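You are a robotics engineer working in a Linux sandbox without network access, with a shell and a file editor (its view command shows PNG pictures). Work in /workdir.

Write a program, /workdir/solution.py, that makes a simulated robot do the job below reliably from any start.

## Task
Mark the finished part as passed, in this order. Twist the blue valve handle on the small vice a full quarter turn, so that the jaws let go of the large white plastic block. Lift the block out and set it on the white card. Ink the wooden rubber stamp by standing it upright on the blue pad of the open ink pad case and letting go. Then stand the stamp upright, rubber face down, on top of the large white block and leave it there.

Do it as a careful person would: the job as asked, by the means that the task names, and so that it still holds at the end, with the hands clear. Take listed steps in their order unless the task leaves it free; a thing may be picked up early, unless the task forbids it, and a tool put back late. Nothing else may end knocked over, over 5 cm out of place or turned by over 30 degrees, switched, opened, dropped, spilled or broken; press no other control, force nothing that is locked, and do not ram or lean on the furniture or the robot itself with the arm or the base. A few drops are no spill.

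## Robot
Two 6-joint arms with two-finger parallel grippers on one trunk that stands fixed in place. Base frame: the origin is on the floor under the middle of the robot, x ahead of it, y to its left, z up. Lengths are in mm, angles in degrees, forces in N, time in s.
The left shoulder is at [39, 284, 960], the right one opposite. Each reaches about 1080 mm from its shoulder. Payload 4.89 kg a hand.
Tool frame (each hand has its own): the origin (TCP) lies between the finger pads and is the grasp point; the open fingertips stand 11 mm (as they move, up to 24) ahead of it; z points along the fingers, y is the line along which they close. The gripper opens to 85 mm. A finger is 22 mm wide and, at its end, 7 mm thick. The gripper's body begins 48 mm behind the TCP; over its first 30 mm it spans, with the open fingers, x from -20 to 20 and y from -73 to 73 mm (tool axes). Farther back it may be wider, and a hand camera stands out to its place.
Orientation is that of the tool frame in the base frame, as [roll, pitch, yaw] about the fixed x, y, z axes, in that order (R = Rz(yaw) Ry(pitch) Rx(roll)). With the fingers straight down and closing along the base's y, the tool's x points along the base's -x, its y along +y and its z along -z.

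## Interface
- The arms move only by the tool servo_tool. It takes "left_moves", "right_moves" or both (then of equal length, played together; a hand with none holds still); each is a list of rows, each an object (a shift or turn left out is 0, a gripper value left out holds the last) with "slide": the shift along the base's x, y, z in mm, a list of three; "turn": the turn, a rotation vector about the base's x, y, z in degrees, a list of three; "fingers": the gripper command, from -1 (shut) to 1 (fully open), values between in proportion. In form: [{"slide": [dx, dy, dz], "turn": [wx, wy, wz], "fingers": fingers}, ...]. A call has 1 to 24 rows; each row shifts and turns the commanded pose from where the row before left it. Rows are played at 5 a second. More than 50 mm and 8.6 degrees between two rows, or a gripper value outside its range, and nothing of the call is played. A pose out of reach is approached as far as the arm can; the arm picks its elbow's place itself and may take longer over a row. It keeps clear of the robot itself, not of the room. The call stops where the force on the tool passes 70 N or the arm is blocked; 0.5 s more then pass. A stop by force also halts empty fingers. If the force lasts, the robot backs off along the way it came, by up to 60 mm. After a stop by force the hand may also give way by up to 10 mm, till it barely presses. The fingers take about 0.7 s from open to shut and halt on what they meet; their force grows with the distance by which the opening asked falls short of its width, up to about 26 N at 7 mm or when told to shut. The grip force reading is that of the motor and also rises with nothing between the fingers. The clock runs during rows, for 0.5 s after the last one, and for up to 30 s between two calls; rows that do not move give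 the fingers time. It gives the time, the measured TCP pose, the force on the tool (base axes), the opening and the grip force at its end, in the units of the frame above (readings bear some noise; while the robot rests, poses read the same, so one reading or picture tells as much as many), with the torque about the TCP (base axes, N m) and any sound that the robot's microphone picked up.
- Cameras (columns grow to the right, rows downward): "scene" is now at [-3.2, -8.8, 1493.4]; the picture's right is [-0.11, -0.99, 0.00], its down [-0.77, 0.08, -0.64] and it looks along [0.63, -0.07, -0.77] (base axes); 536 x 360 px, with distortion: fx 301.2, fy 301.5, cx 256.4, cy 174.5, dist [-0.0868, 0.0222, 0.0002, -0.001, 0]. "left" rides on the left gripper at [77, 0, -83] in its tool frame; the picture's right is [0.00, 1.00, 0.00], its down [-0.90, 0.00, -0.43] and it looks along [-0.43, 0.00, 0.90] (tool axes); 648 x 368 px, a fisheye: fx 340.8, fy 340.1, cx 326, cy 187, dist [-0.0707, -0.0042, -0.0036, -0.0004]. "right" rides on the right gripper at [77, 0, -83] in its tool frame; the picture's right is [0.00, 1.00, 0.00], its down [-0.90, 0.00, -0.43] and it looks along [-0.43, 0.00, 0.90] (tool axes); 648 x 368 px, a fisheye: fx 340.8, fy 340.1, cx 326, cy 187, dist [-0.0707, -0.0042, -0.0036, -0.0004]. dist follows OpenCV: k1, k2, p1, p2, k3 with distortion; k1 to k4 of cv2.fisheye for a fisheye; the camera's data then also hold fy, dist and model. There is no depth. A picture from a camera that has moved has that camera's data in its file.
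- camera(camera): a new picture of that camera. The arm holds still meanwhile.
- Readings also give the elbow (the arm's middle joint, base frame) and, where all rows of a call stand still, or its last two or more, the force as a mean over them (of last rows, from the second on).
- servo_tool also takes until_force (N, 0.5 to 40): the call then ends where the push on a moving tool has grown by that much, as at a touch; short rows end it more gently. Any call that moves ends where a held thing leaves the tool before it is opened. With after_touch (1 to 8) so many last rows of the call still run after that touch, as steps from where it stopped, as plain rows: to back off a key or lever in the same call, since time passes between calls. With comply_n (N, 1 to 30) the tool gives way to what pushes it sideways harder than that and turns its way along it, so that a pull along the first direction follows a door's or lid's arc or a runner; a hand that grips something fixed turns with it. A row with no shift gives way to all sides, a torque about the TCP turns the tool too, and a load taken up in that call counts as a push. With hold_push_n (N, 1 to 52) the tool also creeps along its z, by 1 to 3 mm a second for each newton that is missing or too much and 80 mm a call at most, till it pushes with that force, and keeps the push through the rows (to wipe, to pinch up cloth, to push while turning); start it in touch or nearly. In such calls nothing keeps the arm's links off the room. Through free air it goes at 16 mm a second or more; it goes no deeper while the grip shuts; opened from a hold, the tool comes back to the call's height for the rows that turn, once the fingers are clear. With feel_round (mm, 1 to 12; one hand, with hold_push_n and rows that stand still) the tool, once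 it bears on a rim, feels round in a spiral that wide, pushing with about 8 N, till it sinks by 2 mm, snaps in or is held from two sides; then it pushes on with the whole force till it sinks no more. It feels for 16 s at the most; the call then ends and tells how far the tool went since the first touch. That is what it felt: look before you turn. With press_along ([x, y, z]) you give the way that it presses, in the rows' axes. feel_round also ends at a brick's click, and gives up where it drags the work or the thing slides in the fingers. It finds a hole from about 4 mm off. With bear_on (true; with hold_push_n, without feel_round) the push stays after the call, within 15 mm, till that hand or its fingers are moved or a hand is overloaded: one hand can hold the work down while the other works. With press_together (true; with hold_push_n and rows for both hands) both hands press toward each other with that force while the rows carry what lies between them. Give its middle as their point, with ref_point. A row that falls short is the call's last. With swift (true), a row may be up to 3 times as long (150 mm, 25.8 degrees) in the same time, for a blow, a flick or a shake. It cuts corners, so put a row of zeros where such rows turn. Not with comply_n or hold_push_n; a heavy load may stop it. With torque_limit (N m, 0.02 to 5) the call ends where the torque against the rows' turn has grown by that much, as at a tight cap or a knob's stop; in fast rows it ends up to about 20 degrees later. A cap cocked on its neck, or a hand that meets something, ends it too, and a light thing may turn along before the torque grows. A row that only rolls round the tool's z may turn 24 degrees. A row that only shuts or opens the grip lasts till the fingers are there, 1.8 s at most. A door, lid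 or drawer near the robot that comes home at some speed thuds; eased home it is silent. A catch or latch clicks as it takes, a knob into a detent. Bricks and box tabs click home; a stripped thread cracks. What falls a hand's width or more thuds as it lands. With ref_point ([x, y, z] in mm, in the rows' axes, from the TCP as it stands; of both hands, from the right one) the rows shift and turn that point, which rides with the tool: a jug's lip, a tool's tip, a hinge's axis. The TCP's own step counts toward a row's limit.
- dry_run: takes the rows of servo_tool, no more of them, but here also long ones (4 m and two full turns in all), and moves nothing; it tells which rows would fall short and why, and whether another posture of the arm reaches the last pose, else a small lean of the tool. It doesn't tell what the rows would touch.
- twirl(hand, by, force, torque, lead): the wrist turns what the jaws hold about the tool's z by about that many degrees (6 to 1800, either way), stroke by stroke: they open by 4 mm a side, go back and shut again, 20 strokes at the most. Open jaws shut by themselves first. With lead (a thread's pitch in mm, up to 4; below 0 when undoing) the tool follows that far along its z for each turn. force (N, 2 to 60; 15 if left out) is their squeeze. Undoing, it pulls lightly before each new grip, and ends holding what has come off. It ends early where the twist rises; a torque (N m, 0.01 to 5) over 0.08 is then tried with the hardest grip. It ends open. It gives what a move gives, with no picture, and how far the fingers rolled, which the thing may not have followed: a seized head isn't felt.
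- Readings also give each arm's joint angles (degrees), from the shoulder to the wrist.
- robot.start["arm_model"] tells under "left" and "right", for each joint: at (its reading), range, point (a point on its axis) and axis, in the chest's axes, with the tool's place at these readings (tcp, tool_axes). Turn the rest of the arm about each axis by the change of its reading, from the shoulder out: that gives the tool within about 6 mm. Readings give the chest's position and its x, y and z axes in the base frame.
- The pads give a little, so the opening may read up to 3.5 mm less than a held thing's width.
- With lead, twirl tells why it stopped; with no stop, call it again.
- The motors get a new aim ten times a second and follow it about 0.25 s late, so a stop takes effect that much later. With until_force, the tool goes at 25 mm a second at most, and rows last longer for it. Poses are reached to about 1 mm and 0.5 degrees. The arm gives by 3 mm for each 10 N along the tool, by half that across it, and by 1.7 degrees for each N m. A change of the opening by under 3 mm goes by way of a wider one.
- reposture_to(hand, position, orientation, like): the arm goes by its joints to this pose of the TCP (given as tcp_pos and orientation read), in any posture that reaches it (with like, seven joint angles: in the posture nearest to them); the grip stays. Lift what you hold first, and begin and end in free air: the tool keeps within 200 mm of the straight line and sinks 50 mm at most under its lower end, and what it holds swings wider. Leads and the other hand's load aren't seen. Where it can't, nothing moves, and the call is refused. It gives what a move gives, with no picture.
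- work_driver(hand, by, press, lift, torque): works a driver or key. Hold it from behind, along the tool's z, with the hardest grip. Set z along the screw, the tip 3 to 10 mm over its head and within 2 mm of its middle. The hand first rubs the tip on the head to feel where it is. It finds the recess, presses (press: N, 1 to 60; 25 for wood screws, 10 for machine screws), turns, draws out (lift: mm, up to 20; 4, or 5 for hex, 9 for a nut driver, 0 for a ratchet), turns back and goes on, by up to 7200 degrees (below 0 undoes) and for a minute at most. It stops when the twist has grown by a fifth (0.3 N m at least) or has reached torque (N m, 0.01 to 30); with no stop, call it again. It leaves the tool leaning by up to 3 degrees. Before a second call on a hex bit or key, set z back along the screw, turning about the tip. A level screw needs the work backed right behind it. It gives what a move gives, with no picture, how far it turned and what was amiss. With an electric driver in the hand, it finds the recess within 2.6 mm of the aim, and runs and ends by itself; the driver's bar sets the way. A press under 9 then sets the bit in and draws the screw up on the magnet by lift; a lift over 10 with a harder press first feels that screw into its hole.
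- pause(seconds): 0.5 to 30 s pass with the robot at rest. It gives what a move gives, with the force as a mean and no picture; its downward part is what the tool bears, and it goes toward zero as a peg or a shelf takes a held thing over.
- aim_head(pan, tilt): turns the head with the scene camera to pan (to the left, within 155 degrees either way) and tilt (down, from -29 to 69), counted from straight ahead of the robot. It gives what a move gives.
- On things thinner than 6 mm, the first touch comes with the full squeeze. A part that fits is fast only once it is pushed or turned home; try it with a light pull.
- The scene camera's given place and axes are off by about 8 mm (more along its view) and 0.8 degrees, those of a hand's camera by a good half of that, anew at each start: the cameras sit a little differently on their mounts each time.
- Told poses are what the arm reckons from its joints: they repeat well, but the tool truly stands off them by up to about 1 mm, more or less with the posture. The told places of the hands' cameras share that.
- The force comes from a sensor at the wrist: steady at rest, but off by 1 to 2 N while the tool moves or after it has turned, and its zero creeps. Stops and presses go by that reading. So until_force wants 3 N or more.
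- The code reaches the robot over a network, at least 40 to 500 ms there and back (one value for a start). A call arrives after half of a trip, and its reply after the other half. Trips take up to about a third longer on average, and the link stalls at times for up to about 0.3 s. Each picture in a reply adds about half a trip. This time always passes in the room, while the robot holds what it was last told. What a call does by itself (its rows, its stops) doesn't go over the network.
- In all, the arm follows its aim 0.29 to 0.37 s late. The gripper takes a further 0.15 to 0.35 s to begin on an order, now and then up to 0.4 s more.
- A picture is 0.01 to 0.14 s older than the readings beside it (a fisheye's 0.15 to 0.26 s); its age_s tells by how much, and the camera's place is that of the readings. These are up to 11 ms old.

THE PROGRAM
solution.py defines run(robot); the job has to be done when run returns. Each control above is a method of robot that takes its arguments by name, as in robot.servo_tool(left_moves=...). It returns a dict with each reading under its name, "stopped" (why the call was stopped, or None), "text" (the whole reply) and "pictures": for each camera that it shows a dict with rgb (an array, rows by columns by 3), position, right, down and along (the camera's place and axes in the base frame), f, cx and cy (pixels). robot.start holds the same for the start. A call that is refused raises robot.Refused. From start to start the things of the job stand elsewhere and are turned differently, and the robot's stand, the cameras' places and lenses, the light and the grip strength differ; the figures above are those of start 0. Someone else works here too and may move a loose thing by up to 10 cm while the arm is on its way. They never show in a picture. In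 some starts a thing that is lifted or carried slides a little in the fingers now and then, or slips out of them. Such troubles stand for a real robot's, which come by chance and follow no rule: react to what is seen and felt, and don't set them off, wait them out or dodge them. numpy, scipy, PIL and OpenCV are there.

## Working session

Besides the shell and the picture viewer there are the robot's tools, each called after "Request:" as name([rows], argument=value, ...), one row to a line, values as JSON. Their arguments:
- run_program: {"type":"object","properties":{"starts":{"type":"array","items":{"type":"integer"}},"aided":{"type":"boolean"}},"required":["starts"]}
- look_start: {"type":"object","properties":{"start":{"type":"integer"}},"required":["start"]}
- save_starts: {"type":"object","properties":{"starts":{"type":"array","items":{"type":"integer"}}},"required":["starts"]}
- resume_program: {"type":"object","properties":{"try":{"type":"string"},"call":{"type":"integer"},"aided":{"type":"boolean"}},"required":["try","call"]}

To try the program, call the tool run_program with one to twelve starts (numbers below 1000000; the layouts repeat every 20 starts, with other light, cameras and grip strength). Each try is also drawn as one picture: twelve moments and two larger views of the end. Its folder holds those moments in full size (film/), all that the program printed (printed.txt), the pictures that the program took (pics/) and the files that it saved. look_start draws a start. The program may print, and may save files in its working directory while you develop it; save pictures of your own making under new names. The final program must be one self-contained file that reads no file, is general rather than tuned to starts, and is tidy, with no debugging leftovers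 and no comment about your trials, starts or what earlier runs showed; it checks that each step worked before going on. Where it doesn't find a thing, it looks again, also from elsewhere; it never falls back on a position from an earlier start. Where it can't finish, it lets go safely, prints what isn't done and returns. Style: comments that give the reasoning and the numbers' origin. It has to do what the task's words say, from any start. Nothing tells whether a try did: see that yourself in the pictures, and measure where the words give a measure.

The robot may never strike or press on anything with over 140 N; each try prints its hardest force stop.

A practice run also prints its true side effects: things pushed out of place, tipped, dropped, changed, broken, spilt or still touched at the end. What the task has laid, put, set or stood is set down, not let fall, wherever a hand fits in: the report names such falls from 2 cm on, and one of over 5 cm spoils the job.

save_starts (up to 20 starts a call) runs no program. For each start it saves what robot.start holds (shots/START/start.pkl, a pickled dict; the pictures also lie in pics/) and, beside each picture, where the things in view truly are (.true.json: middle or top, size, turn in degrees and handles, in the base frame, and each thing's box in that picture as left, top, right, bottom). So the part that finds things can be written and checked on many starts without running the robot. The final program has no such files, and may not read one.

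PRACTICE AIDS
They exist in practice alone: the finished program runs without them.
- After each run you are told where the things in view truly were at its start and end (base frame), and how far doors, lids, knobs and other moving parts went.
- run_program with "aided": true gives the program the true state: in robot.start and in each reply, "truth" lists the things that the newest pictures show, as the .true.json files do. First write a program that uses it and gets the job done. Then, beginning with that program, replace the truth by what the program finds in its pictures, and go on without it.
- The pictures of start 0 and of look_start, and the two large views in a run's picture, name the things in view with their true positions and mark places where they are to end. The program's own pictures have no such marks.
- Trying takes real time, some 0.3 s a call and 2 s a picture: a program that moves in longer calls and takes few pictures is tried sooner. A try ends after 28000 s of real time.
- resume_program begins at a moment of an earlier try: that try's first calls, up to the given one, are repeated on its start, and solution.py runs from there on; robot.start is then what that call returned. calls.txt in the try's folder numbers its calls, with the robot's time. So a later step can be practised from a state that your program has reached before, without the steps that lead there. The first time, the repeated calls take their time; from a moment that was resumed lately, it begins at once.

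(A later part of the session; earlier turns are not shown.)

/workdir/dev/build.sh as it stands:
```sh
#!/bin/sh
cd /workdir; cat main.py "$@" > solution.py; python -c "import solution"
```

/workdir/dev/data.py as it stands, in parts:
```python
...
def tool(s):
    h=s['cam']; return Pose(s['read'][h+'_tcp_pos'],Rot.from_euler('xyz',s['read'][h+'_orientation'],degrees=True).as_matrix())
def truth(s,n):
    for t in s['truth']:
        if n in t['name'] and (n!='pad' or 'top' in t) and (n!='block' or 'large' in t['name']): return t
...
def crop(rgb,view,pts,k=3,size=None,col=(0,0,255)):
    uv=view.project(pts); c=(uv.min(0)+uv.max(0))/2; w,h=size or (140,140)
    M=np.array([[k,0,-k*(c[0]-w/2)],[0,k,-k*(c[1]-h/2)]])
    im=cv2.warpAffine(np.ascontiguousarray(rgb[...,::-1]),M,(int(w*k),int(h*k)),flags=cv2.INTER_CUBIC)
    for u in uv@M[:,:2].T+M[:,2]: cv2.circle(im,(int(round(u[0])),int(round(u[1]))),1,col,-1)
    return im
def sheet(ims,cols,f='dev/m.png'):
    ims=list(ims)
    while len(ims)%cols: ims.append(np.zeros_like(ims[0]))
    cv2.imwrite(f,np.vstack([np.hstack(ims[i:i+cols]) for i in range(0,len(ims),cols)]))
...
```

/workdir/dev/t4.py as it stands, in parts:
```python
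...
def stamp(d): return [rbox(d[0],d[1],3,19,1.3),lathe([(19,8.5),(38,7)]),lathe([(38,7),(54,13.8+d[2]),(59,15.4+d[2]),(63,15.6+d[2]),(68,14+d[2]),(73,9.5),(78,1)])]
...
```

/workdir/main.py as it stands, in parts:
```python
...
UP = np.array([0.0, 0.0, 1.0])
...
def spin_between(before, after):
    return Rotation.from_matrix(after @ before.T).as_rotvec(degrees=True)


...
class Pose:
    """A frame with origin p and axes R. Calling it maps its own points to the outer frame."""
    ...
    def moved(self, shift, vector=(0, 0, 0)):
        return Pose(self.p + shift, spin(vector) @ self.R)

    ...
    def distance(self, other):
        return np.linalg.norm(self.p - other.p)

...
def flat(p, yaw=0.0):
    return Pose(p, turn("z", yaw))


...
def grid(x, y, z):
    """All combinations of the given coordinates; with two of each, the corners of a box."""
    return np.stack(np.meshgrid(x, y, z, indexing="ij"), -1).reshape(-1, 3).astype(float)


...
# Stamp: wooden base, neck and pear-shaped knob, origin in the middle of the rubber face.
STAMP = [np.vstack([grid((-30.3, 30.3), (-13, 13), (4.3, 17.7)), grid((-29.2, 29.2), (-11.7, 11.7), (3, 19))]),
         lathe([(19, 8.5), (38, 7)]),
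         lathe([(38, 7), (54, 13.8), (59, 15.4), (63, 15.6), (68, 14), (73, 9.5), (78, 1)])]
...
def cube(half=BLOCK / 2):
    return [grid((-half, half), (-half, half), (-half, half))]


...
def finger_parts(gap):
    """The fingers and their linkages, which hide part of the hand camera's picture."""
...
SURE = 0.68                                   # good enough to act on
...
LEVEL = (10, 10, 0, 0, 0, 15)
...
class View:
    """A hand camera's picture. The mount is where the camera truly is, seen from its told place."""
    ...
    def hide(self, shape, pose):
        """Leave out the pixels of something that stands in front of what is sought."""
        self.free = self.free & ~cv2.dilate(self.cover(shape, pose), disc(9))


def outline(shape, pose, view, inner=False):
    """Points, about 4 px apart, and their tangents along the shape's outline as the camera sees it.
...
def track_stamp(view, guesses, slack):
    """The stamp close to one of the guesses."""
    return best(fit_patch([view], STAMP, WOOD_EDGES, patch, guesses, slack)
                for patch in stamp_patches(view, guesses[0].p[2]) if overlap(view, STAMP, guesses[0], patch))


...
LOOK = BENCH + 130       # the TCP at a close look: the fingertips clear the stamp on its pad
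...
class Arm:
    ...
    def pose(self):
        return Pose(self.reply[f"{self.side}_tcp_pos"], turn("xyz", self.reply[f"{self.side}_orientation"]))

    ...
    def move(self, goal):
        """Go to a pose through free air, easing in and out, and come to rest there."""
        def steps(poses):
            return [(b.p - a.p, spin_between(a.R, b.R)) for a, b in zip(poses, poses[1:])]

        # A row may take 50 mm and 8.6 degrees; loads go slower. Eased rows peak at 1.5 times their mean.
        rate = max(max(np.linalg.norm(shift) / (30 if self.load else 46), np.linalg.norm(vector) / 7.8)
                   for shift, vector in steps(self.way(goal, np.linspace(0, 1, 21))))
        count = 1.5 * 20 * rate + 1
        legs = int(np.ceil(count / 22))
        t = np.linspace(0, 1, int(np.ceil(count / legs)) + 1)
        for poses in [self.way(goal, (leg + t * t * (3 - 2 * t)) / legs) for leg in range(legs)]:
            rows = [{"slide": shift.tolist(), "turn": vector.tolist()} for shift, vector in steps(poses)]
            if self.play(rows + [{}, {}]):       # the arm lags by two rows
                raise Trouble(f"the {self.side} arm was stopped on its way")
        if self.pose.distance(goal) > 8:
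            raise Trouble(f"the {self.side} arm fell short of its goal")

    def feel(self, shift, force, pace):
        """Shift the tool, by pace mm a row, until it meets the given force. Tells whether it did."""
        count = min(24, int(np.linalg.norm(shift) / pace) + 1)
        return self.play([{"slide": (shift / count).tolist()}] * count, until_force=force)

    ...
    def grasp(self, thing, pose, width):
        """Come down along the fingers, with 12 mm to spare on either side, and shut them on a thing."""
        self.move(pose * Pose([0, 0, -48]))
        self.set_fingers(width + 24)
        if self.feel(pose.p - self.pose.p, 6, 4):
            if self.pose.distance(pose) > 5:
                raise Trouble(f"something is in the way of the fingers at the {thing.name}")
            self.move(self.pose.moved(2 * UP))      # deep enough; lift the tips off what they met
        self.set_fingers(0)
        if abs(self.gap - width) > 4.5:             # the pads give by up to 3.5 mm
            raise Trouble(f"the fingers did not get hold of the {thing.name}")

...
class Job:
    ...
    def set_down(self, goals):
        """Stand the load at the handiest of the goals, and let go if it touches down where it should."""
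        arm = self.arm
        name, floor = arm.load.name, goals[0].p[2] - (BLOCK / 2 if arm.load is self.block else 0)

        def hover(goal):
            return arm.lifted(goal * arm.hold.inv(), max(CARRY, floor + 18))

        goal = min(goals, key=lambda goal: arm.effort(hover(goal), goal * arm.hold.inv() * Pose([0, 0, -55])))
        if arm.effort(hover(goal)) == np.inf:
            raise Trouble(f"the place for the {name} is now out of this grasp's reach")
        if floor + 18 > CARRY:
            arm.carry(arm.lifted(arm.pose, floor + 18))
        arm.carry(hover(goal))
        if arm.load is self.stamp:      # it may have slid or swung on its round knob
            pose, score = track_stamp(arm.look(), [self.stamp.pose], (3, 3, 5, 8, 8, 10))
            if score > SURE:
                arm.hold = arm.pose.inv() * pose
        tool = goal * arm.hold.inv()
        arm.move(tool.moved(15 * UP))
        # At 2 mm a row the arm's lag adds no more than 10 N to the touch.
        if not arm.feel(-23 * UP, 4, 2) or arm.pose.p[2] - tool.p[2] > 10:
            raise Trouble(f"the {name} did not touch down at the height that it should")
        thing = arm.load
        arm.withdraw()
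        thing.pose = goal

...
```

```bash
cd /workdir && cut -c1-200 runs/005_start8/log.txt | sed 's/, /,/g' | cut -c1-165
```

```text
   1 l 16  4.0 [429.6,519.6,1149.7] [180.0,0.0,-179.9] F [-0.1,0.2,-0.5] Mz 0.0 gap 85.2 0.1 q7 -35.5 
   2 r 8  6.8 [540.2,-119.8,1069.9] [-180.0,0.0,179.9] F [0.1,0.1,0.0] Mz 0.01 gap 85.2 0.0 q7 18.4 
LOOK 3 valve handle 0.68 [889.5,-191.7,866.0] y0 t0 ERR [-10.5,-46.7,0.0] yaw -90 truetilt None
   4 r 15  11.6 [889.3,-191.6,1000.0] [-179.8,-0.2,-179.9] F [-0.6,0.1,-0.2] Mz 0.01 gap 85.2 0.0 q7 6.4 
   5 r 5  13.7 [889.6,-191.8,960.0] [179.7,0.3,-179.9] F [-0.1,0.1,0.0] Mz 0.01 gap 85.2 0.1 q7 6.3 
LOOK 6 valve handle 0.95 [901.1,-146.7,866.0] y90 t0 ERR [1.1,-1.7,0.0] yaw -0 truetilt None
   7 r 5  16.4 [901.5,-147.0,959.6] [-179.9,-0.2,-179.9] F [-0.2,-0.1,0.0] Mz 0.0 gap 85.2 0.2 q7 9.2 
LOOK 8 valve handle 0.89 [901.3,-147.4,866.0] y90 t0 ERR [1.3,-2.4,0.0] yaw -0 truetilt None
   9 r 21  22.4 [901.4,-146.9,950.8] [-179.9,-0.1,89.3] F [0.6,-4.7,-3.3] Mz -0.03 gap 85.2 0.1 q7 99.9 
   10 r 3  24.9 [901.4,-146.8,950.9] [-179.9,-0.1,89.3] F [0.4,-4.8,-3.2] Mz -0.03 gap 32.4 0.1 q7 99.9 
   11 r 13 {'until_force': 6} 28.5 [901.0,-146.9,901.4] [-179.8,-0.1,89.3] F [0.1,0.1,0.7] Mz -0.01 gap 32.4 0.0 q7 99.9 
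   12 r 3  30.8 [900.3,-146.8,900.3] [-179.8,-0.1,89.7] F [-3.0,-0.2,0.7] Mz 0.26 gap 8.1 30.8 q7 99.5 
   13 r 11 {'torque_limit': 0.6} 34.9 [901.2,-146.2,900.4] [-179.9,-0.1,166.5] F [-0.4,4.5,2.7] Mz 0.03 gap 8.1 30.9 q7 22.8 
   14 r 8 {'torque_limit': 0.4} 37.1 [901.3,-146.1,900.4] [179.8,0.0,-179.9] F [0.5,1.2,0.5] Mz -0.17 gap 8.1 30.8 q7 9.2 stopped in row 7 (right hand): the torque g
   15 r 3  40.2 [901.1,-146.0,899.7] [179.8,0.0,-179.7] F [0.2,0.7,0.1] Mz -0.01 gap 31.6 0.1 q7 8.9 
   16 r 5  42.3 [900.5,-145.5,954.8] [179.8,0.0,-179.7] F [-0.3,1.0,0.1] Mz -0.01 gap 32.0 0.0 q7 9.0 
   17 r 3  44.5 [900.6,-145.5,954.9] [179.8,0.0,-179.7] F [-0.2,0.7,0.1] Mz 0.0 gap 85.2 0.0 q7 9.0 
   18 r 4  46.4 [901.3,-147.9,960.1] [179.8,0.0,-179.7] F [0.2,1.2,0.1] Mz 0.0 gap 85.2 0.0 q7 8.8 
LOOK 19 valve handle 0.97 [901.0,-146.6,866.0] y-0 t0 ERR [1.0,-1.6,0.0] yaw -0 truetilt None
   20 r 16  51.5 [540.6,-120.4,1070.3] [-179.9,0.2,179.7] F [0.2,1.2,0.1] Mz 0.0 gap 85.2 0.1 q7 18.6 
LOOK 21 card 1.00 [712.6,-102.5,830.0] y82 t0 ERR [0.6,-2.5,0.0] yaw 0 truetilt 0
   22 r 10  56.0 [712.5,-102.4,999.3] [-179.7,-0.3,-179.8] F [-0.2,1.2,0.3] Mz -0.01 gap 85.2 0.2 q7 15.2 
   23 r 5  58.0 [712.4,-102.4,960.3] [179.9,0.2,179.8] F [0.0,1.0,0.5] Mz 0.0 gap 85.2 0.1 q7 15.5 
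LOOK 24 card 0.99 [712.2,-101.5,830.0] y82 t0 ERR [0.2,-1.5,0.0] yaw 0 truetilt 0
   25 r 8  61.6 [850.8,-61.4,959.8] [179.9,0.2,179.8] F [-0.4,0.7,0.2] Mz 0.01 gap 85.2 0.1 q7 15.7 
LOOK 26 block 0.94 [850.5,-61.6,862.0] y-0 t0 ERR [0.5,-1.6,0.0] yaw -0 truetilt 0
   27 r 4  64.2 [850.9,-62.2,936.0] [179.9,-0.3,-179.7] F [-0.1,1.1,0.4] Mz 0.02 gap 85.2 0.0 q7 15.1 
   28 r 4  66.1 [851.1,-61.4,936.0] [179.9,-0.3,179.8] F [-0.2,0.7,0.5] Mz 0.0 gap 85.2 0.1 q7 15.7 
   29 r 3  68.1 [851.0,-61.4,936.1] [179.9,0.2,179.8] F [-0.2,0.7,0.3] Mz 0.01 gap 64.0 0.0 q7 15.7 
   30 r 13 {'until_force': 6} 71.8 [851.1,-61.4,888.0] [179.9,0.2,179.8] F [-0.2,0.1,0.2] Mz 0.01 gap 64.0 0.2 q7 15.7 
   31 r 3  74.7 [851.2,-61.4,888.2] [179.9,0.2,179.8] F [-0.4,0.1,0.3] Mz 0.01 gap 40.0 30.1 q7 15.7 
   32 r 3 {'until_force': 12} 76.3 [850.4,-61.6,897.7] [179.9,0.2,179.8] F [0.2,0.1,-1.3] Mz -0.01 gap 40.0 30.4 q7 15.7 
   33 r 5  78.3 [850.6,-61.3,921.3] [179.9,0.2,179.8] F [0.0,0.1,-1.6] Mz -0.01 gap 40.0 30.8 q7 15.7 
   34 r 7  80.7 [780.8,-60.9,921.3] [179.9,0.2,179.8] F [0.4,0.2,-1.3] Mz -0.01 gap 40.0 31.0 q7 17.1 
   35 r 7  83.2 [731.9,-17.2,921.2] [179.9,-0.2,179.8] F [0.2,-0.1,-1.1] Mz 0.0 gap 40.0 30.3 q7 21.3 
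LOOK 36 card 1.00 [712.5,-101.7,830.0] y82 t0 ERR [0.5,-1.7,0.0] yaw 0 truetilt 0
   37 r 8  86.7 [712.4,-101.1,920.8] [-179.7,0.5,172.2] F [0.4,0.0,-1.9] Mz -0.02 gap 40.0 30.4 q7 23.3 
   38 r 5  88.7 [713.6,-101.2,890.9] [179.8,-0.1,172.2] F [-0.1,-0.4,-0.9] Mz -0.01 gap 40.0 30.7 q7 23.1 
   39 r 12 {'until_force': 4} 91.8 [713.7,-101.8,876.8] [179.8,0.0,172.2] F [0.1,-0.2,0.6] Mz 0.0 gap 40.0 30.4 q7 23.1 stopped in row 11 (right hand): the force on 
   40 r 3  94.1 [713.7,-101.8,876.8] [179.8,0.0,172.2] F [0.5,-0.1,0.0] Mz 0.0 gap 64.0 0.0 q7 23.0 
   41 r 5  96.1 [712.9,-101.3,931.8] [179.8,0.0,172.2] F [0.2,-0.2,-0.7] Mz 0.0 gap 64.0 0.0 q7 23.1 
   42 r 3  98.3 [712.9,-101.3,931.8] [179.8,0.0,172.2] F [0.2,-0.2,-0.9] Mz 0.0 gap 85.2 0.1 q7 23.1 
   43 r 5  100.4 [712.9,-102.7,959.7] [179.8,0.0,179.7] F [0.4,0.4,-0.6] Mz -0.01 gap 85.2 0.0 q7 15.5 
LOOK 44 block 0.92 [713.0,-102.8,850.0] y-8 t0 ERR [-0.0,-1.8,0.0] yaw 0 truetilt 0
   45 r 4  102.9 [712.9,-100.7,960.0] [-179.7,0.0,-179.8] F [0.2,0.2,-0.1] Mz -0.01 gap 85.2 0.1 q7 15.3 
LOOK 46 card 1.00 [712.6,-101.6,830.0] y82 t0 ERR [0.6,-1.6,0.0] yaw 0 truetilt 0
   47 r 5  105.9 [712.7,-101.0,1000.4] [-179.7,0.0,-179.8] F [0.3,0.7,-0.8] Mz 0.0 gap 85.2 0.1 q7 15.3 
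   48 r 21  111.2 [429.8,-520.8,1150.1] [179.8,0.0,180.0] F [0.2,0.7,-0.4] Mz 0.01 gap 85.2 0.1 q7 -35.8 
   49 l 13  114.9 [539.3,260.0,1070.2] [-179.9,0.2,-180.0] F [-0.2,0.5,0.1] Mz 0.02 gap 85.2 0.1 q7 3.0 
LOOK 50 ink pad 0.00 None 
   51 l 10  118.8 [540.4,70.1,1070.0] [179.8,-0.3,-180.0] F [0.2,0.5,-0.2] Mz 0.01 gap 85.2 0.1 q7 23.1 
LOOK 52 ink pad 0.97 [734.7,62.0,844.0] y154 t0 ERR [-0.3,1.0,0.0] yaw -0 truetilt None
   53 l 10  122.5 [734.8,61.9,1000.1] [-179.9,0.1,179.9] F [-0.3,0.3,0.2] Mz 0.01 gap 85.2 0.0 q7 17.8 
   54 l 5  124.6 [735.0,61.8,959.5] [-179.9,0.1,179.9] F [-0.4,0.5,0.4] Mz 0.02 gap 85.2 0.1 q7 17.8 
LOOK 55 ink pad 0.89 [735.4,61.4,844.0] y154 t0 ERR [0.4,0.4,0.0] yaw -0 truetilt None
   56 l 5  127.3 [734.9,61.7,1000.2] [-179.9,0.1,179.9] F [-0.6,-0.1,0.2] Mz 0.01 gap 85.2 0.1 q7 17.8 
   57 l 13  130.9 [539.8,260.1,1070.0] [179.8,-0.2,-179.9] F [-0.2,0.0,0.3] Mz -0.02 gap 85.2 0.0 q7 3.2 
LOOK 58 stamp 0.85 [590.9,279.7,830.0] y180 t0 ERR [0.9,-0.3,0.0] yaw -6 truetilt 0
   59 l 6  134.4 [591.4,280.4,1000.0] [179.9,0.1,-179.9] F [0.3,0.6,0.5] Mz 0.0 gap 85.2 0.0 q7 0.8 
   60 l 5  136.4 [591.0,279.4,959.9] [-179.6,0.1,-179.9] F [-0.5,-0.5,0.1] Mz 0.01 gap 85.2 0.1 q7 0.7 
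LOOK 61 stamp 0.84 [590.5,279.8,830.0] y9 t0 ERR [0.5,-0.2,0.0] yaw 3 truetilt 0
   62 l 19  142.2 [590.9,279.4,940.3] [179.8,-0.1,98.2] F [1.8,2.7,2.6] Mz 0.0 gap 85.2 0.1 q7 -81.0 
   63 l 4  144.0 [590.1,279.4,940.3] [179.8,-0.1,98.7] F [1.7,2.4,2.4] Mz 0.0 gap 85.2 0.0 q7 -80.5 
   64 l 3  146.1 [590.1,279.4,940.3] [179.8,-0.1,98.7] F [1.2,2.3,2.5] Mz 0.01 gap 55.2 0.1 q7 -80.5 
   65 l 13 {'until_force': 6} 149.8 [590.4,279.3,891.7] [179.9,-0.1,98.7] F [-0.1,-0.1,0.6] Mz 0.01 gap 55.2 0.1 q7 -80.5 
   66 l 3  152.0 [590.4,279.3,891.9] [179.8,-0.1,98.8] F [0.1,0.3,0.5] Mz 0.0 gap 31.2 30.7 q7 -80.5 
   67 l 3 {'until_force': 12} 153.6 [590.2,279.4,901.7] [179.8,-0.1,98.8] F [0.0,0.2,-1.0] Mz -0.01 gap 31.2 30.8 q7 -80.5 
   68 l 5  155.6 [589.9,279.2,933.9] [179.9,-0.1,98.7] F [-0.6,-0.4,-1.0] Mz -0.01 gap 31.2 30.6 q7 -80.5 
   69 l 20  160.7 [755.7,146.8,934.0] [179.8,0.0,-179.9] F [-1.7,-2.5,-3.7] Mz -0.02 gap 31.2 30.7 q7 11.2 
LOOK 70 ink pad 0.74 [735.6,61.6,844.0] y154 t0 ERR [0.6,0.6,0.0] yaw -0 truetilt None
   71 l 16  165.6 [736.0,62.2,933.8] [-180.0,-0.2,-116.0] F [-2.5,-3.4,-6.0] Mz -0.01 gap 31.2 30.9 q7 81.8 
INHAND 72 0.82 [736.3,59.6,871.1] y151 t4 ERR [0.8,0.1,-1.0] yaw -0 truetilt 0 | prior ERR [-0.3,-0.2,-0.1] yaw 3 truetilt 0
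   73 l 4  168.2 [734.7,59.5,921.6] [179.2,3.7,-112.6] F [-2.6,-4.2,-5.5] Mz -0.03 gap 31.2 30.3 q7 86.7 
   74 l 12 {'until_force': 4} 171.2 [734.8,59.7,906.8] [179.4,3.7,-112.6] F [-0.2,0.3,0.8] Mz 0.01 gap 31.2 30.8 q7 86.7 stopped in row 11 (left hand): the force on 
   75 l 3  173.3 [734.8,59.7,906.8] [178.9,3.5,-112.6] F [-0.4,0.2,-0.3] Mz 0.0 gap 55.2 0.1 q7 86.6 
   76 l 5  175.4 [734.5,56.1,961.7] [178.9,3.5,-112.6] F [0.1,0.7,-0.6] Mz 0.01 gap 55.2 0.0 q7 86.9 
   77 l 3  177.6 [734.5,56.2,961.6] [178.9,3.5,-112.6] F [-0.1,0.5,-1.1] Mz 0.01 gap 85.2 0.2 q7 86.9 
   78 l 16  181.9 [735.8,61.8,961.8] [-179.9,0.0,-179.9] F [1.2,2.0,1.7] Mz -0.01 gap 85.2 0.0 q7 17.9 
LOOK 79 stamp 0.80 [736.0,60.7,844.0] y150 t0 ERR [-0.0,-0.3,0.0] yaw -3 truetilt 0
   80 l 4  185.1 [735.8,61.7,961.8] [-179.9,0.0,-179.9] F [1.2,2.1,2.0] Mz -0.01 gap 85.2 0.1 q7 17.9 
LOOK 81 ink pad 0.93 [735.4,61.7,844.0] y154 t0 ERR [0.4,0.7,0.0] yaw -0 truetilt None
   82 l 9  188.6 [712.1,-103.4,961.3] [179.9,0.0,179.7] F [1.2,2.7,1.9] Mz -0.01 gap 85.2 0.0 q7 29.2 
LOOK 83 block 0.86 [712.7,-101.4,850.0] y-8 t0 ERR [-0.3,-0.4,0.0] yaw 0 truetilt 0
   84 l 4  191.2 [713.5,-101.2,962.3] [180.0,0.0,-179.8] F [1.8,2.3,2.1] Mz -0.01 gap 85.2 0.1 q7 29.5 
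LOOK 85 card 0.77 [712.2,-99.8,830.0] y82 t0 ERR [0.2,0.2,0.0] yaw 0 truetilt 0
   86 l 9  195.0 [735.3,60.9,961.8] [180.0,0.0,-179.8] F [0.7,1.7,2.2] Mz 0.01 gap 85.2 0.1 q7 18.1 
LOOK 87 stamp 0.77 [736.3,60.5,844.0] y151 t0 ERR [0.3,-0.5,0.0] yaw -2 truetilt 0
   88 l 15  200.3 [735.8,60.6,954.3] [179.8,0.0,-119.5] F [0.0,-0.2,-0.2] Mz 0.02 gap 85.2 0.1 q7 78.5 
   89 l 4  202.1 [737.0,60.8,954.1] [-179.7,0.2,-119.5] F [-0.6,0.3,0.6] Mz -0.01 gap 85.2 0.1 q7 78.5 
   90 l 3  204.4 [736.9,60.8,954.1] [-179.7,0.2,-119.5] F [-0.2,0.0,0.3] Mz 0.0 gap 55.2 0.0 q7 78.5 
   91 l 13 {'until_force': 6} 208.0 [736.6,60.9,906.0] [-179.7,0.2,-119.5] F [0.4,-0.6,-0.2] Mz 0.02 gap 55.2 0.1 q7 78.5 
   92 l 3  210.2 [736.6,60.9,906.2] [-179.8,0.2,-119.5] F [0.1,0.0,0.3] Mz 0.01 gap 31.2 30.7 q7 78.5 
   93 l 3 {'until_force': 12} 211.8 [736.6,60.7,915.9] [-179.7,0.1,-119.5] F [0.9,0.4,-0.8] Mz -0.02 gap 31.2 30.9 q7 78.5 
   94 l 4  213.7 [736.6,60.6,934.4] [-179.7,0.2,-119.5] F [0.4,-0.1,-0.5] Mz -0.04 gap 31.2 31.0 q7 78.5 
   95 l 15  217.7 [732.2,-16.8,933.9] [-179.9,0.2,-179.9] F [1.9,1.5,2.1] Mz -0.01 gap 31.2 30.9 q7 23.5 
LOOK 96 block 0.84 [712.8,-101.1,850.0] y-7 t0 ERR [-0.2,-0.1,0.0] yaw 1 truetilt 0
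   97 l 4  220.2 [731.9,-16.7,947.8] [-179.9,0.2,-179.9] F [1.9,1.5,1.1] Mz 0.0 gap 31.2 30.6 q7 23.5 
   98 l 8  222.9 [713.6,-101.5,947.4] [-179.8,0.2,172.5] F [0.8,2.4,1.6] Mz -0.02 gap 31.2 31.0 q7 21.8 
INHAND 99 0.85 [715.3,-100.9,887.1] y85 t3 ERR [0.3,0.2,2.0] yaw 0 truetilt 0 | prior ERR [0.1,-0.4,0.2] yaw -2 truetilt 0
   100 l 4  225.3 [714.1,-101.2,945.2] [-179.7,-2.9,169.9] F [1.6,2.4,1.8] Mz 0.0 gap 31.2 30.4 q7 18.9 
   101 l 12 {'until_force': 4} 228.0 [714.2,-101.4,932.8] [-179.7,-2.9,169.9] F [-0.6,-0.8,0.5] Mz 0.03 gap 31.2 31.0 q7 18.9 stopped in row 9 (left hand): the force
   102 l 3  230.3 [714.2,-101.4,932.8] [-179.7,-2.9,169.9] F [-0.1,-0.4,0.0] Mz 0.03 gap 55.2 0.1 q7 18.9 
   103 l 5  232.3 [716.6,-101.7,987.4] [-179.7,-2.9,169.9] F [0.0,0.1,-0.5] Mz 0.0 gap 55.2 0.2 q7 18.8 
   104 l 3  234.3 [716.6,-101.8,987.2] [-179.7,-2.9,169.9] F [0.0,-0.4,0.0] Mz 0.0 gap 85.2 0.0 q7 18.8 
   105 l 6  236.6 [713.5,-100.6,988.8] [-179.7,-0.2,179.7] F [-0.2,-0.5,-0.3] Mz 0.0 gap 85.2 0.0 q7 28.9 
LOOK 106 stamp 0.83 [711.7,-101.1,870.0] y83 t0 ERR [0.7,-0.1,0.0] yaw 0 truetilt 0
   107 l 14  241.6 [571.0,209.5,1069.2] [-179.8,0.1,168.4] F [0.2,-1.0,0.6] Mz 0.0 gap 85.2 0.1 q7 -3.4 
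   108 l 14  245.5 [429.9,520.0,1149.5] [179.7,0.2,180.0] F [-0.1,-0.7,0.2] Mz 0.0 gap 85.2 0.1 q7 -35.5 
```

```bash
cd /workdir && cat >> dev/data.py <<'E'
SHAPES={'block':cube(),'stamp':STAMP}
def load(d):
    """shots of a hooked run, with their views as the program had them"""
    S=pickle.load(open(d+'/shots.pkl','rb'))
    for s in S: s['run']=d.split('/')[-1].replace('start','')
    return S
def mk(s):
    v=View(s['pic'],Pose(*s['mount'])); v.hide(finger_parts(s['read'][s['cam']+'_finger_gap']),tool(s))
    for o in ('stamp','block'):
        if o==s['tag'] or s['tag']=='inhand': break
        if o in s['things']: v.hide(SHAPES[o],Pose(*s['things'][o]))
    return v
def exp(s,n): return Pose(*s['things'][n]) if n in s['things'] else None
E
cat > dev/t9.py <<'E'
from data import *
ims=[]
for s in load('runs/005_start8'):
    if s['n'] not in (72,99,61,87): continue
    v=mk(s); t=truth(s,'stamp'); P=flat(np.array(t['centre'])-[0,0,39],t['yaw'])
    r=track_stamp(v,[P],(3,3,5,8,8,10) if s['tag']=='inhand' else LEVEL)
    for Q in (P,r.pose): ims.append(crop(s['pic']['rgb'],v,outline(STAMP,Q,v)[0],k=2.2,size=(170,180),col=(0,255,0)))
sheet(ims,4)
E
python dev/t9.py
```

```text
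(no output)
```

View /workdir/dev/m.png

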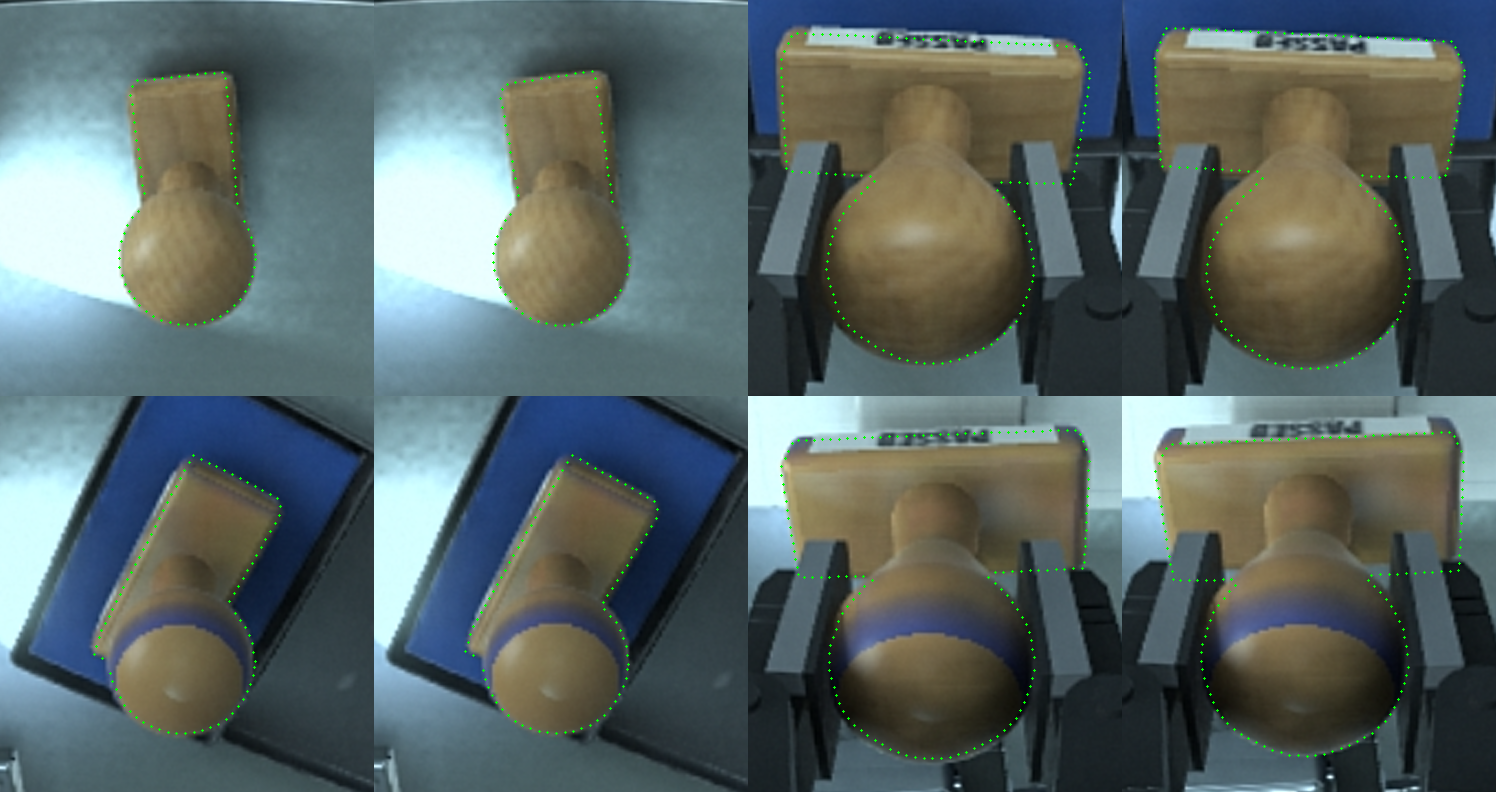

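```bash
cd /workdir && python - <<'E'
s=open('main.py').read()
s=s.replace("grid((-30.3, 30.3), (-13, 13), (4.3, 17.7)), grid((-29.2, 29.2), (-11.7, 11.7), (3, 19))","grid((-30.5, 30.5), (-14.7, 14.7), (4.3, 15.7)), grid((-29.3, 29.3), (-13.5, 13.5), (3, 17))")
s=s.replace('''        # A row may take 50 mm and 8.6''','''        if self.pose.distance(goal) < 2 and np.linalg.norm(spin_between(self.pose.R, goal.R)) < 1:
            return
        # A row may take 50 mm and 8.6''')
s=s.replace("self.move(self.pose.moved(2 * UP))      # deep enough","self.feel(1.5 * UP, 20, 2)              # deep enough")
s=s.replace('''            if score > SURE:
                arm.hold''','''            if score > SURE and (pose.tilt > 6 or pose.distance(self.stamp.pose) > 5):
                arm.hold''')
open('main.py','w').write(s)
E
cat > dev/sum.py <<'E'
import sys,re,glob,numpy as np
for pat in sys.argv[1:]:
  for d in sorted(glob.glob(f'runs/{pat}*')):
    out=[]
    for l in open(d+'/log.txt'):
        if l.startswith(('LOOK','INHAND')):
            m=re.match(r'(LOOK|INHAND) (\d+) ([a-z ]*)(-?[\d.]+) ',l); e=re.search(r'ERR (\[.*?\]) yaw (\S+) truetilt (\S+)',l); t=re.search(r' t(\d+) ',l)
            nm={'valve handle ':'V','ink pad ':'P','card ':'C','block ':'B','stamp ':'S','':'H'}[m[3]]; x=f'{nm}{int(float(m[4])*100)}'
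            if e and t:
                n=np.linalg.norm(eval(e[1])); tt=0 if e[3]=='None' else int(e[3])
                if n>3 or abs(float(e[2]))>4 or abs(int(t[1])-tt)>3 or tt>3: x+=f'(#{m[2]} {n:.0f}mm {e[2]}d t{t[1]}/{tt})'
            elif t and int(t[1])>5: x+=f'(#{m[2]} t{t[1]})'
            out.append(x)
        elif not l.startswith('   '): out.append('<<'+l.strip()+'>>')
    print(d[5:],' '.join(out))
E
dev/build.sh dev/hook.py
```

```text
(no output)
```

Request:
run_program(starts=[6,20,21,22,23,24,25,27], aided=true)

```text
start 6: the program ran to its end; ended at 196 s after 103 calls; force stops 0; side effects: none; picture: runs/006_start6/film.png
truly, at the start (base frame, mm): vice valve middle [900.0, -195.0, 881.0], turned to 90.0 degrees (shut 0.0, open 90.0); large plastic block middle [850.0, -110.0, 862.0], turned -90.0 degrees; inspection card middle [720.0, -51.0, 830.0], turned 26.0 degrees; rubber stamp middle [656.0, 342.0, 869.0], turned -58.0 degrees; ink pad top [588.0, 172.0, 844.0], turned -4.0 degrees; ink pad middle [591.0, 208.0, 838.0], turned -4.0 degrees
truly, at the end (base frame, mm): vice valve middle [900.0, -195.0, 881.0], turned to -0.0 degrees (shut 0.0, open 90.0); large plastic block middle [720.0, -50.0, 850.0], turned -64.0 degrees; inspection card middle [720.0, -51.0, 830.0], turned 26.0 degrees; rubber stamp middle [720.0, -51.0, 909.0], turned -159.0 degrees; ink pad top [588.0, 172.0, 844.0], turned -4.0 degrees
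truly, parts that move: vice valve turns from 0 (shut) to 90 (open) degrees: 90 at the start, -0 to 90 on the way, -0 at the end; vice jaw slides from 0 (shut) to 40 (open) mm: 16.4 at the start, -0 to 16.4 on the way, -0 at the end; scan key slides from 0 (shut) to 4 (open) mm: -0 at the start, -0 to -0 on the way, -0 at the end; emergency stop slides from 0 (shut) to 8 (open) mm: 0 at the start, 0 to 0 on the way, 0 at the end; main switch turns from 0 (shut) to 90 (open) degrees: 0 at the start, 0 to 0 on the way, 0 at the end; indexing table turns from 0 (shut) to 36000 (open) degrees: 0 at the start, 0 to 0 on the way, 0 at the end; index key slides from 0 (shut) to 4 (open) mm: -0 at the start, -0 to -0 on the way, -0 at the end; reset key slides from 0 (shut) to 4 (open) mm: -0 at the start, -0 to -0 on the way, -0 at the end
Done.

start 20: the program ran to its end; ended at 186 s after 98 calls; force stops 0; side effects: none; picture: runs/006_start20/film.png
truly, at the start (base frame, mm): vice valve middle [850.0, -195.0, 881.0], turned to 90.0 degrees (shut 0.0, open 90.0); large plastic block middle [800.0, -110.0, 862.0], turned -90.0 degrees; inspection card middle [627.0, -154.0, 830.0], turned 98.0 degrees; rubber stamp middle [474.0, 158.0, 869.0], turned 101.0 degrees; ink pad top [683.0, 123.0, 844.0], turned 26.0 degrees; ink pad middle [667.0, 156.0, 838.0], turned 26.0 degrees; brass cube middle [768.0, 374.0, 850.0], turned -90.0 degrees
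truly, at the end (base frame, mm): vice valve middle [850.0, -195.0, 881.0], turned to -0.0 degrees (shut 0.0, open 90.0); large plastic block middle [628.0, -154.0, 850.0], turned -82.0 degrees; inspection card middle [627.0, -154.0, 830.0], turned 98.0 degrees; rubber stamp middle [627.0, -155.0, 909.0], turned 98.0 degrees; ink pad top [683.0, 123.0, 844.0], turned 26.0 degrees
truly, parts that move: vice valve turns from 0 (shut) to 90 (open) degrees: 90 at the start, -0 to 90 on the way, -0 at the end; vice jaw slides from 0 (shut) to 40 (open) mm: 16.4 at the start, -0 to 16.4 on the way, -0 at the end; emergency stop slides from 0 (shut) to 8 (open) mm: 0 at the start, 0 to 0 on the way, 0 at the end; main switch turns from 0 (shut) to 90 (open) degrees: 0 at the start, 0 to 0 on the way, 0 at the end; indexing table turns from 0 (shut) to 36000 (open) degrees: 0 at the start, 0 to 0 on the way, 0 at the end; index key slides from 0 (shut) to 4 (open) mm: -0 at the start, -0 to -0 on the way, -0 at the end; scan key slides from 0 (shut) to 4 (open) mm: -0 at the start, -0 to -0 on the way, -0 at the end; reset key slides from 0 (shut) to 4 (open) mm: -0 at the start, -0 to -0 on the way, -0 at the end
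Done.

start 21: the program ran to its end; ended at 191 s after 101 calls; force stops 0; side effects: none; picture: runs/006_start21/film.png
truly, at the start (base frame, mm): vice valve middle [850.0, -245.0, 881.0], turned to 90.0 degrees (shut 0.0, open 90.0); large plastic block middle [800.0, -160.0, 862.0], turned -90.0 degrees; inspection card middle [580.0, -221.0, 830.0], turned 87.0 degrees; rubber stamp middle [531.0, 428.0, 869.0], turned -48.0 degrees; ink pad top [615.0, 180.0, 844.0], turned 138.0 degrees; ink pad middle [591.0, 153.0, 838.0], turned 138.0 degrees
truly, at the end (base frame, mm): vice valve middle [850.0, -245.0, 881.0], turned to 0.0 degrees (shut 0.0, open 90.0); large plastic block middle [580.0, -222.0, 850.0], turned -94.0 degrees; inspection card middle [580.0, -221.0, 830.0], turned 87.0 degrees; rubber stamp middle [579.0, -222.0, 909.0], turned -93.0 degrees; ink pad top [615.0, 180.0, 844.0], turned 138.0 degrees
truly, parts that move: vice valve turns from 0 (shut) to 90 (open) degrees: 90 at the start, -0 to 90 on the way, 0 at the end; vice jaw slides from 0 (shut) to 40 (open) mm: 16.4 at the start, -0 to 16.4 on the way, -0 at the end; reset key slides from 0 (shut) to 4 (open) mm: -0 at the start, -0 to -0 on the way, -0 at the end; emergency stop slides from 0 (shut) to 8 (open) mm: 0 at the start, 0 to 0 on the way, 0 at the end; main switch turns from 0 (shut) to 90 (open) degrees: 0 at the start, 0 to 0 on the way, 0 at the end; indexing table turns from 0 (shut) to 36000 (open) degrees: 0 at the start, 0 to 0 on the way, 0 at the end; index key slides from 0 (shut) to 4 (open) mm: -0 at the start, -0 to -0 on the way, -0 at the end; scan key slides from 0 (shut) to 4 (open) mm: -0 at the start, -0 to -0 on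 the way, -0 at the end
Done.

start 22: the program ran to its end; ended at 226 s after 113 calls; force stops 0; side effects: none; picture: runs/006_start22/film.png
truly, at the start (base frame, mm): vice valve middle [800.0, -195.0, 881.0], turned to 90.0 degrees (shut 0.0, open 90.0); large plastic block middle [750.0, -110.0, 862.0], turned -90.0 degrees; inspection card middle [549.0, -180.0, 830.0], turned -74.0 degrees; rubber stamp middle [532.0, 166.0, 869.0], turned 80.0 degrees; ink pad top [559.0, 29.0, 844.0], turned -165.0 degrees; ink pad middle [568.0, -6.0, 838.0], turned -165.0 degrees
truly, at the end (base frame, mm): vice valve middle [800.0, -195.0, 881.0], turned to -0.0 degrees (shut 0.0, open 90.0); large plastic block middle [549.0, -180.0, 850.0], turned -74.0 degrees; inspection card middle [549.0, -180.0, 830.0], turned -74.0 degrees; rubber stamp middle [550.0, -180.0, 909.0], turned 22.0 degrees; ink pad top [559.0, 29.0, 844.0], turned -165.0 degrees
truly, parts that move: vice valve turns from 0 (shut) to 90 (open) degrees: 90 at the start, -0 to 90 on the way, -0 at the end; vice jaw slides from 0 (shut) to 40 (open) mm: 16.4 at the start, -0 to 16.4 on the way, -0 at the end; reset key slides from 0 (shut) to 4 (open) mm: -0 at the start, -0 to -0 on the way, -0 at the end; index key slides from 0 (shut) to 4 (open) mm: -0 at the start, -0 to -0 on the way, -0 at the end; scan key slides from 0 (shut) to 4 (open) mm: -0 at the start, -0 to -0 on the way, -0 at the end; emergency stop slides from 0 (shut) to 8 (open) mm: 0 at the start, 0 to 0 on the way, 0 at the end; main switch turns from 0 (shut) to 90 (open) degrees: 0 at the start, 0 to 0 on the way, 0 at the end; indexing table turns from 0 (shut) to 36000 (open) degrees: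 0 at the start, 0 to 0 on the way, 0 at the end
Done.

start 23: the program ran to its end; ended at 206 s after 99 calls; force stops 0; side effects: none; picture: runs/006_start23/film.png
truly, at the start (base frame, mm): vice valve middle [850.0, -145.0, 881.0], turned to 90.0 degrees (shut 0.0, open 90.0); large plastic block middle [800.0, -60.0, 862.0], turned -90.0 degrees; inspection card middle [574.0, -170.0, 830.0], turned 54.0 degrees; rubber stamp middle [530.0, 438.0, 869.0], turned 60.0 degrees; ink pad top [552.0, 314.0, 844.0], turned -173.0 degrees; ink pad middle [556.0, 278.0, 838.0], turned -173.0 degrees
truly, at the end (base frame, mm): vice valve middle [850.0, -145.0, 881.0], turned to -0.0 degrees (shut 0.0, open 90.0); large plastic block middle [575.0, -171.0, 850.0], turned -36.0 degrees; inspection card middle [574.0, -170.0, 830.0], turned 54.0 degrees; rubber stamp middle [574.0, -171.0, 909.0], turned 55.0 degrees; ink pad top [552.0, 314.0, 844.0], turned -173.0 degrees; ink pad middle [556.0, 278.0, 838.0], turned -173.0 degrees
truly, parts that move: vice valve turns from 0 (shut) to 90 (open) degrees: 90 at the start, -0 to 90 on the way, -0 at the end; vice jaw slides from 0 (shut) to 40 (open) mm: 16.4 at the start, -0 to 16.4 on the way, -0 at the end; index key slides from 0 (shut) to 4 (open) mm: -0 at the start, -0 to -0 on the way, -0 at the end; scan key slides from 0 (shut) to 4 (open) mm: -0 at the start, -0 to -0 on the way, -0 at the end; reset key slides from 0 (shut) to 4 (open) mm: -0 at the start, -0 to -0 on the way, -0 at the end; emergency stop slides from 0 (shut) to 8 (open) mm: 0 at the start, 0 to 0 on the way, 0 at the end; main switch turns from 0 (shut) to 90 (open) degrees: 0 at the start, 0 to 0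 on the way, 0 at the end; indexing table turns from 0 (shut) to 36000 (open) degrees: 0 at the start, 0 to 0 on the way, 0 at the end
Done.

start 24: the program ran to its end; ended at 182 s after 99 calls; force stops 0; side effects: none; picture: runs/006_start24/film.png
truly, at the start (base frame, mm): vice valve middle [800.0, -245.0, 881.0], turned to 90.0 degrees (shut 0.0, open 90.0); large plastic block middle [750.0, -160.0, 862.0], turned -90.0 degrees; inspection card middle [544.0, -252.0, 830.0], turned 84.0 degrees; rubber stamp middle [648.0, 311.0, 869.0], turned -31.0 degrees; ink pad top [588.0, 71.0, 844.0], turned -91.0 degrees; vice jaw middle [750.0, -188.0, 852.0], slid to 16.4 (shut 0.0, open 40.0)
truly, at the end (base frame, mm): vice valve middle [800.0, -245.0, 881.0], turned to -0.0 degrees (shut 0.0, open 90.0); large plastic block middle [544.0, -254.0, 850.0], turned -96.0 degrees; inspection card middle [544.0, -252.0, 830.0], turned 84.0 degrees; rubber stamp middle [540.0, -254.0, 909.0], turned -97.0 degrees; ink pad top [588.0, 71.0, 844.0], turned -91.0 degrees; steel cube middle [718.0, 473.0, 850.0], turned -90.0 degrees; brass cube middle [718.0, 389.0, 850.0], turned -90.0 degrees
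truly, parts that move: vice valve turns from 0 (shut) to 90 (open) degrees: 90 at the start, -0 to 90 on the way, -0 at the end; vice jaw slides from 0 (shut) to 40 (open) mm: 16.4 at the start, -0 to 16.4 on the way, -0 at the end; reset key slides from 0 (shut) to 4 (open) mm: -0 at the start, -0 to -0 on the way, -0 at the end; index key slides from 0 (shut) to 4 (open) mm: -0 at the start, -0 to -0 on the way, -0 at the end; scan key slides from 0 (shut) to 4 (open) mm: -0 at the start, -0 to -0 on the way, -0 at the end; emergency stop slides from 0 (shut) to 8 (open) mm: 0 at the start, 0 to 0 on the way, 0 at the end; main switch turns from 0 (shut) to 90 (open) degrees: 0 at the start, 0 to 0 on the way, 0 at the end; indexing table turns from 0 (shut) to 36000 (open) degrees: 0 at the start, 0 to 0 on the way, 0 at the end
Done.

start 25: the program ran to its end; ended at 270 s after 127 calls; force stops 0; side effects: none; picture: runs/006_start25/film.png
truly, at the start (base frame, mm): vice valve middle [850.0, -195.0, 881.0], turned to 90.0 degrees (shut 0.0, open 90.0); large plastic block middle [800.0, -110.0, 862.0], turned -90.0 degrees; inspection card middle [532.0, -188.0, 830.0], turned -159.0 degrees; rubber stamp middle [607.0, 271.0, 869.0], turned 17.0 degrees; ink pad top [692.0, -6.0, 844.0], turned 30.0 degrees
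truly, at the end (base frame, mm): vice valve middle [850.0, -195.0, 881.0], turned to 0.0 degrees (shut 0.0, open 90.0); large plastic block middle [533.0, -189.0, 850.0], turned -69.0 degrees; inspection card middle [532.0, -188.0, 830.0], turned -159.0 degrees; rubber stamp middle [533.0, -190.0, 909.0], turned 21.0 degrees; ink pad top [692.0, -6.0, 844.0], turned 30.0 degrees
truly, parts that move: vice valve turns from 0 (shut) to 90 (open) degrees: 90 at the start, -0 to 90 on the way, 0 at the end; vice jaw slides from 0 (shut) to 40 (open) mm: 16.4 at the start, -0 to 16.4 on the way, -0 at the end; reset key slides from 0 (shut) to 4 (open) mm: -0 at the start, -0 to -0 on the way, -0 at the end; emergency stop slides from 0 (shut) to 8 (open) mm: 0 at the start, 0 to 0 on the way, 0 at the end; main switch turns from 0 (shut) to 90 (open) degrees: 0 at the start, 0 to 0 on the way, 0 at the end; indexing table turns from 0 (shut) to 36000 (open) degrees: 0 at the start, 0 to 0 on the way, 0 at the end; index key slides from 0 (shut) to 4 (open) mm: -0 at the start, -0 to -0 on the way, -0 at the end; scan key slides from 0 (shut) to 4 (open) mm: -0 at the start, -0 to -0 on the way, -0 at the end
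Done.

start 27: the program ran to its end; ended at 191 s after 97 calls; force stops 0; side effects: none; picture: runs/006_start27/film.png
truly, at the start (base frame, mm): vice valve middle [800.0, -195.0, 881.0], turned to 90.0 degrees (shut 0.0, open 90.0); large plastic block middle [750.0, -110.0, 862.0], turned -90.0 degrees; inspection card middle [541.0, -39.0, 830.0], turned 176.0 degrees; rubber stamp middle [562.0, 248.0, 869.0], turned -65.0 degrees; ink pad top [603.0, 83.0, 844.0], turned -59.0 degrees; vice jaw middle [750.0, -138.0, 852.0], slid to 16.4 (shut 0.0, open 40.0)
truly, at the end (base frame, mm): vice valve middle [800.0, -195.0, 881.0], turned to -0.0 degrees (shut 0.0, open 90.0); large plastic block middle [541.0, -39.0, 850.0], turned -94.0 degrees; inspection card middle [541.0, -39.0, 830.0], turned 176.0 degrees; rubber stamp middle [540.0, -39.0, 909.0], turned -98.0 degrees; ink pad top [603.0, 83.0, 844.0], turned -59.0 degrees; steel cube middle [671.0, 402.0, 850.0], turned -90.0 degrees; brass cube middle [671.0, 318.0, 850.0], turned -90.0 degrees
truly, parts that move: vice valve turns from 0 (shut) to 90 (open) degrees: 90 at the start, -0 to 90 on the way, -0 at the end; vice jaw slides from 0 (shut) to 40 (open) mm: 16.4 at the start, -0 to 16.4 on the way, -0 at the end; reset key slides from 0 (shut) to 4 (open) mm: -0 at the start, -0 to -0 on the way, -0 at the end; index key slides from 0 (shut) to 4 (open) mm: -0 at the start, -0 to -0 on the way, -0 at the end; scan key slides from 0 (shut) to 4 (open) mm: -0 at the start, -0 to -0 on the way, -0 at the end; emergency stop slides from 0 (shut) to 8 (open) mm: 0 at the start, 0 to 0 on the way, 0 at the end; main switch turns from 0 (shut) to 90 (open) degrees: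 0 at the start, 0 to 0 on the way, 0 at the end; indexing table turns from 0 (shut) to 36000 (open) degrees: 0 at the start, 0 to 0 on the way, 0 at the end
Done.
```

```bash
cd /workdir; python dev/sum.py 006
```

```text
006_start20 V93(#3 3mm -29d t0/0) V94 V98 C98 C96 B98 C99 B92 C97 P98(#47 3mm 1d t0/0) P89 S98 S95 P87 H91 S91 P92 B80 C81 S93 B83 H90 S81
006_start21 V0 V94(#5 5mm -9d t0/0) V92 V97 C99 C99 B96 C100 B93 C100 P98 P90 S82 S88 P89 H88(#68 2mm -0d t4/0) S83 P91 B91 C77 S83 B89 H89(#92 2mm 0d t4/0) S76
006_start22 V91 V94 V97 C76 C94 B86 C98 B86 C75(#43 232mm 89d t0/0) C95 C82 C92 C85 C79 P98 P97 S84 S82 P89 H92(#78 3mm -0d t1/0) S88 P94 B84 C60 C75 S90 B75 H80 S80
006_start23 V93(#3 4mm 8d t0/0) V82 V97 C96 C99 B94 C100 B95 C99 P99 P89 S98 S89 P90 H90 S94 P93 B80 C69 S93 B98 H91 S85
006_start24 V90(#3 3mm -5d t0/0) V94 V95 C99 C98 B97 C100 B94 C97 P97 P90 S80 S97 P99 H83 S78 P86 B92 C84 S85 B88 H85(#90 2mm -0d t4/0) S73
006_start25 V93(#3 4mm 8d t0/0) V86 V96 C82 C87 B84 C96 B78 C59 C52 C100 P97 P98 S98 S98 P90 H93 S91 P96 B80 C73(#81 179mm 69d t0/0) C41 C35(#85 161mm 72d t0/0) C40 C55(#90 72mm 61d t0/0) C60 C43 C57 C51 C51 C100 S92 B90 H80 S80
006_start27 V89(#3 4mm -2d t0/0) V86 V89 C100 C95 B92 C98 B94 C97 P98 P99 S86 S86 P98 H85 S81 P98 B81 C99 S81 B95 H91(#90 3mm 0d t6/0) S73(#96 4mm 0d t0/0)
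006_start6 V60(#3 43mm -30d t0/0) V94 V88 V95 C100 C98 B93 C100 B85 C98 P98 P98 S66(#55 17mm -1d t0/0) S82 S85 P89 H89 S87 P96 B75 C90 S87 B97 H88(#95 1mm 0d t5/0) S82
```

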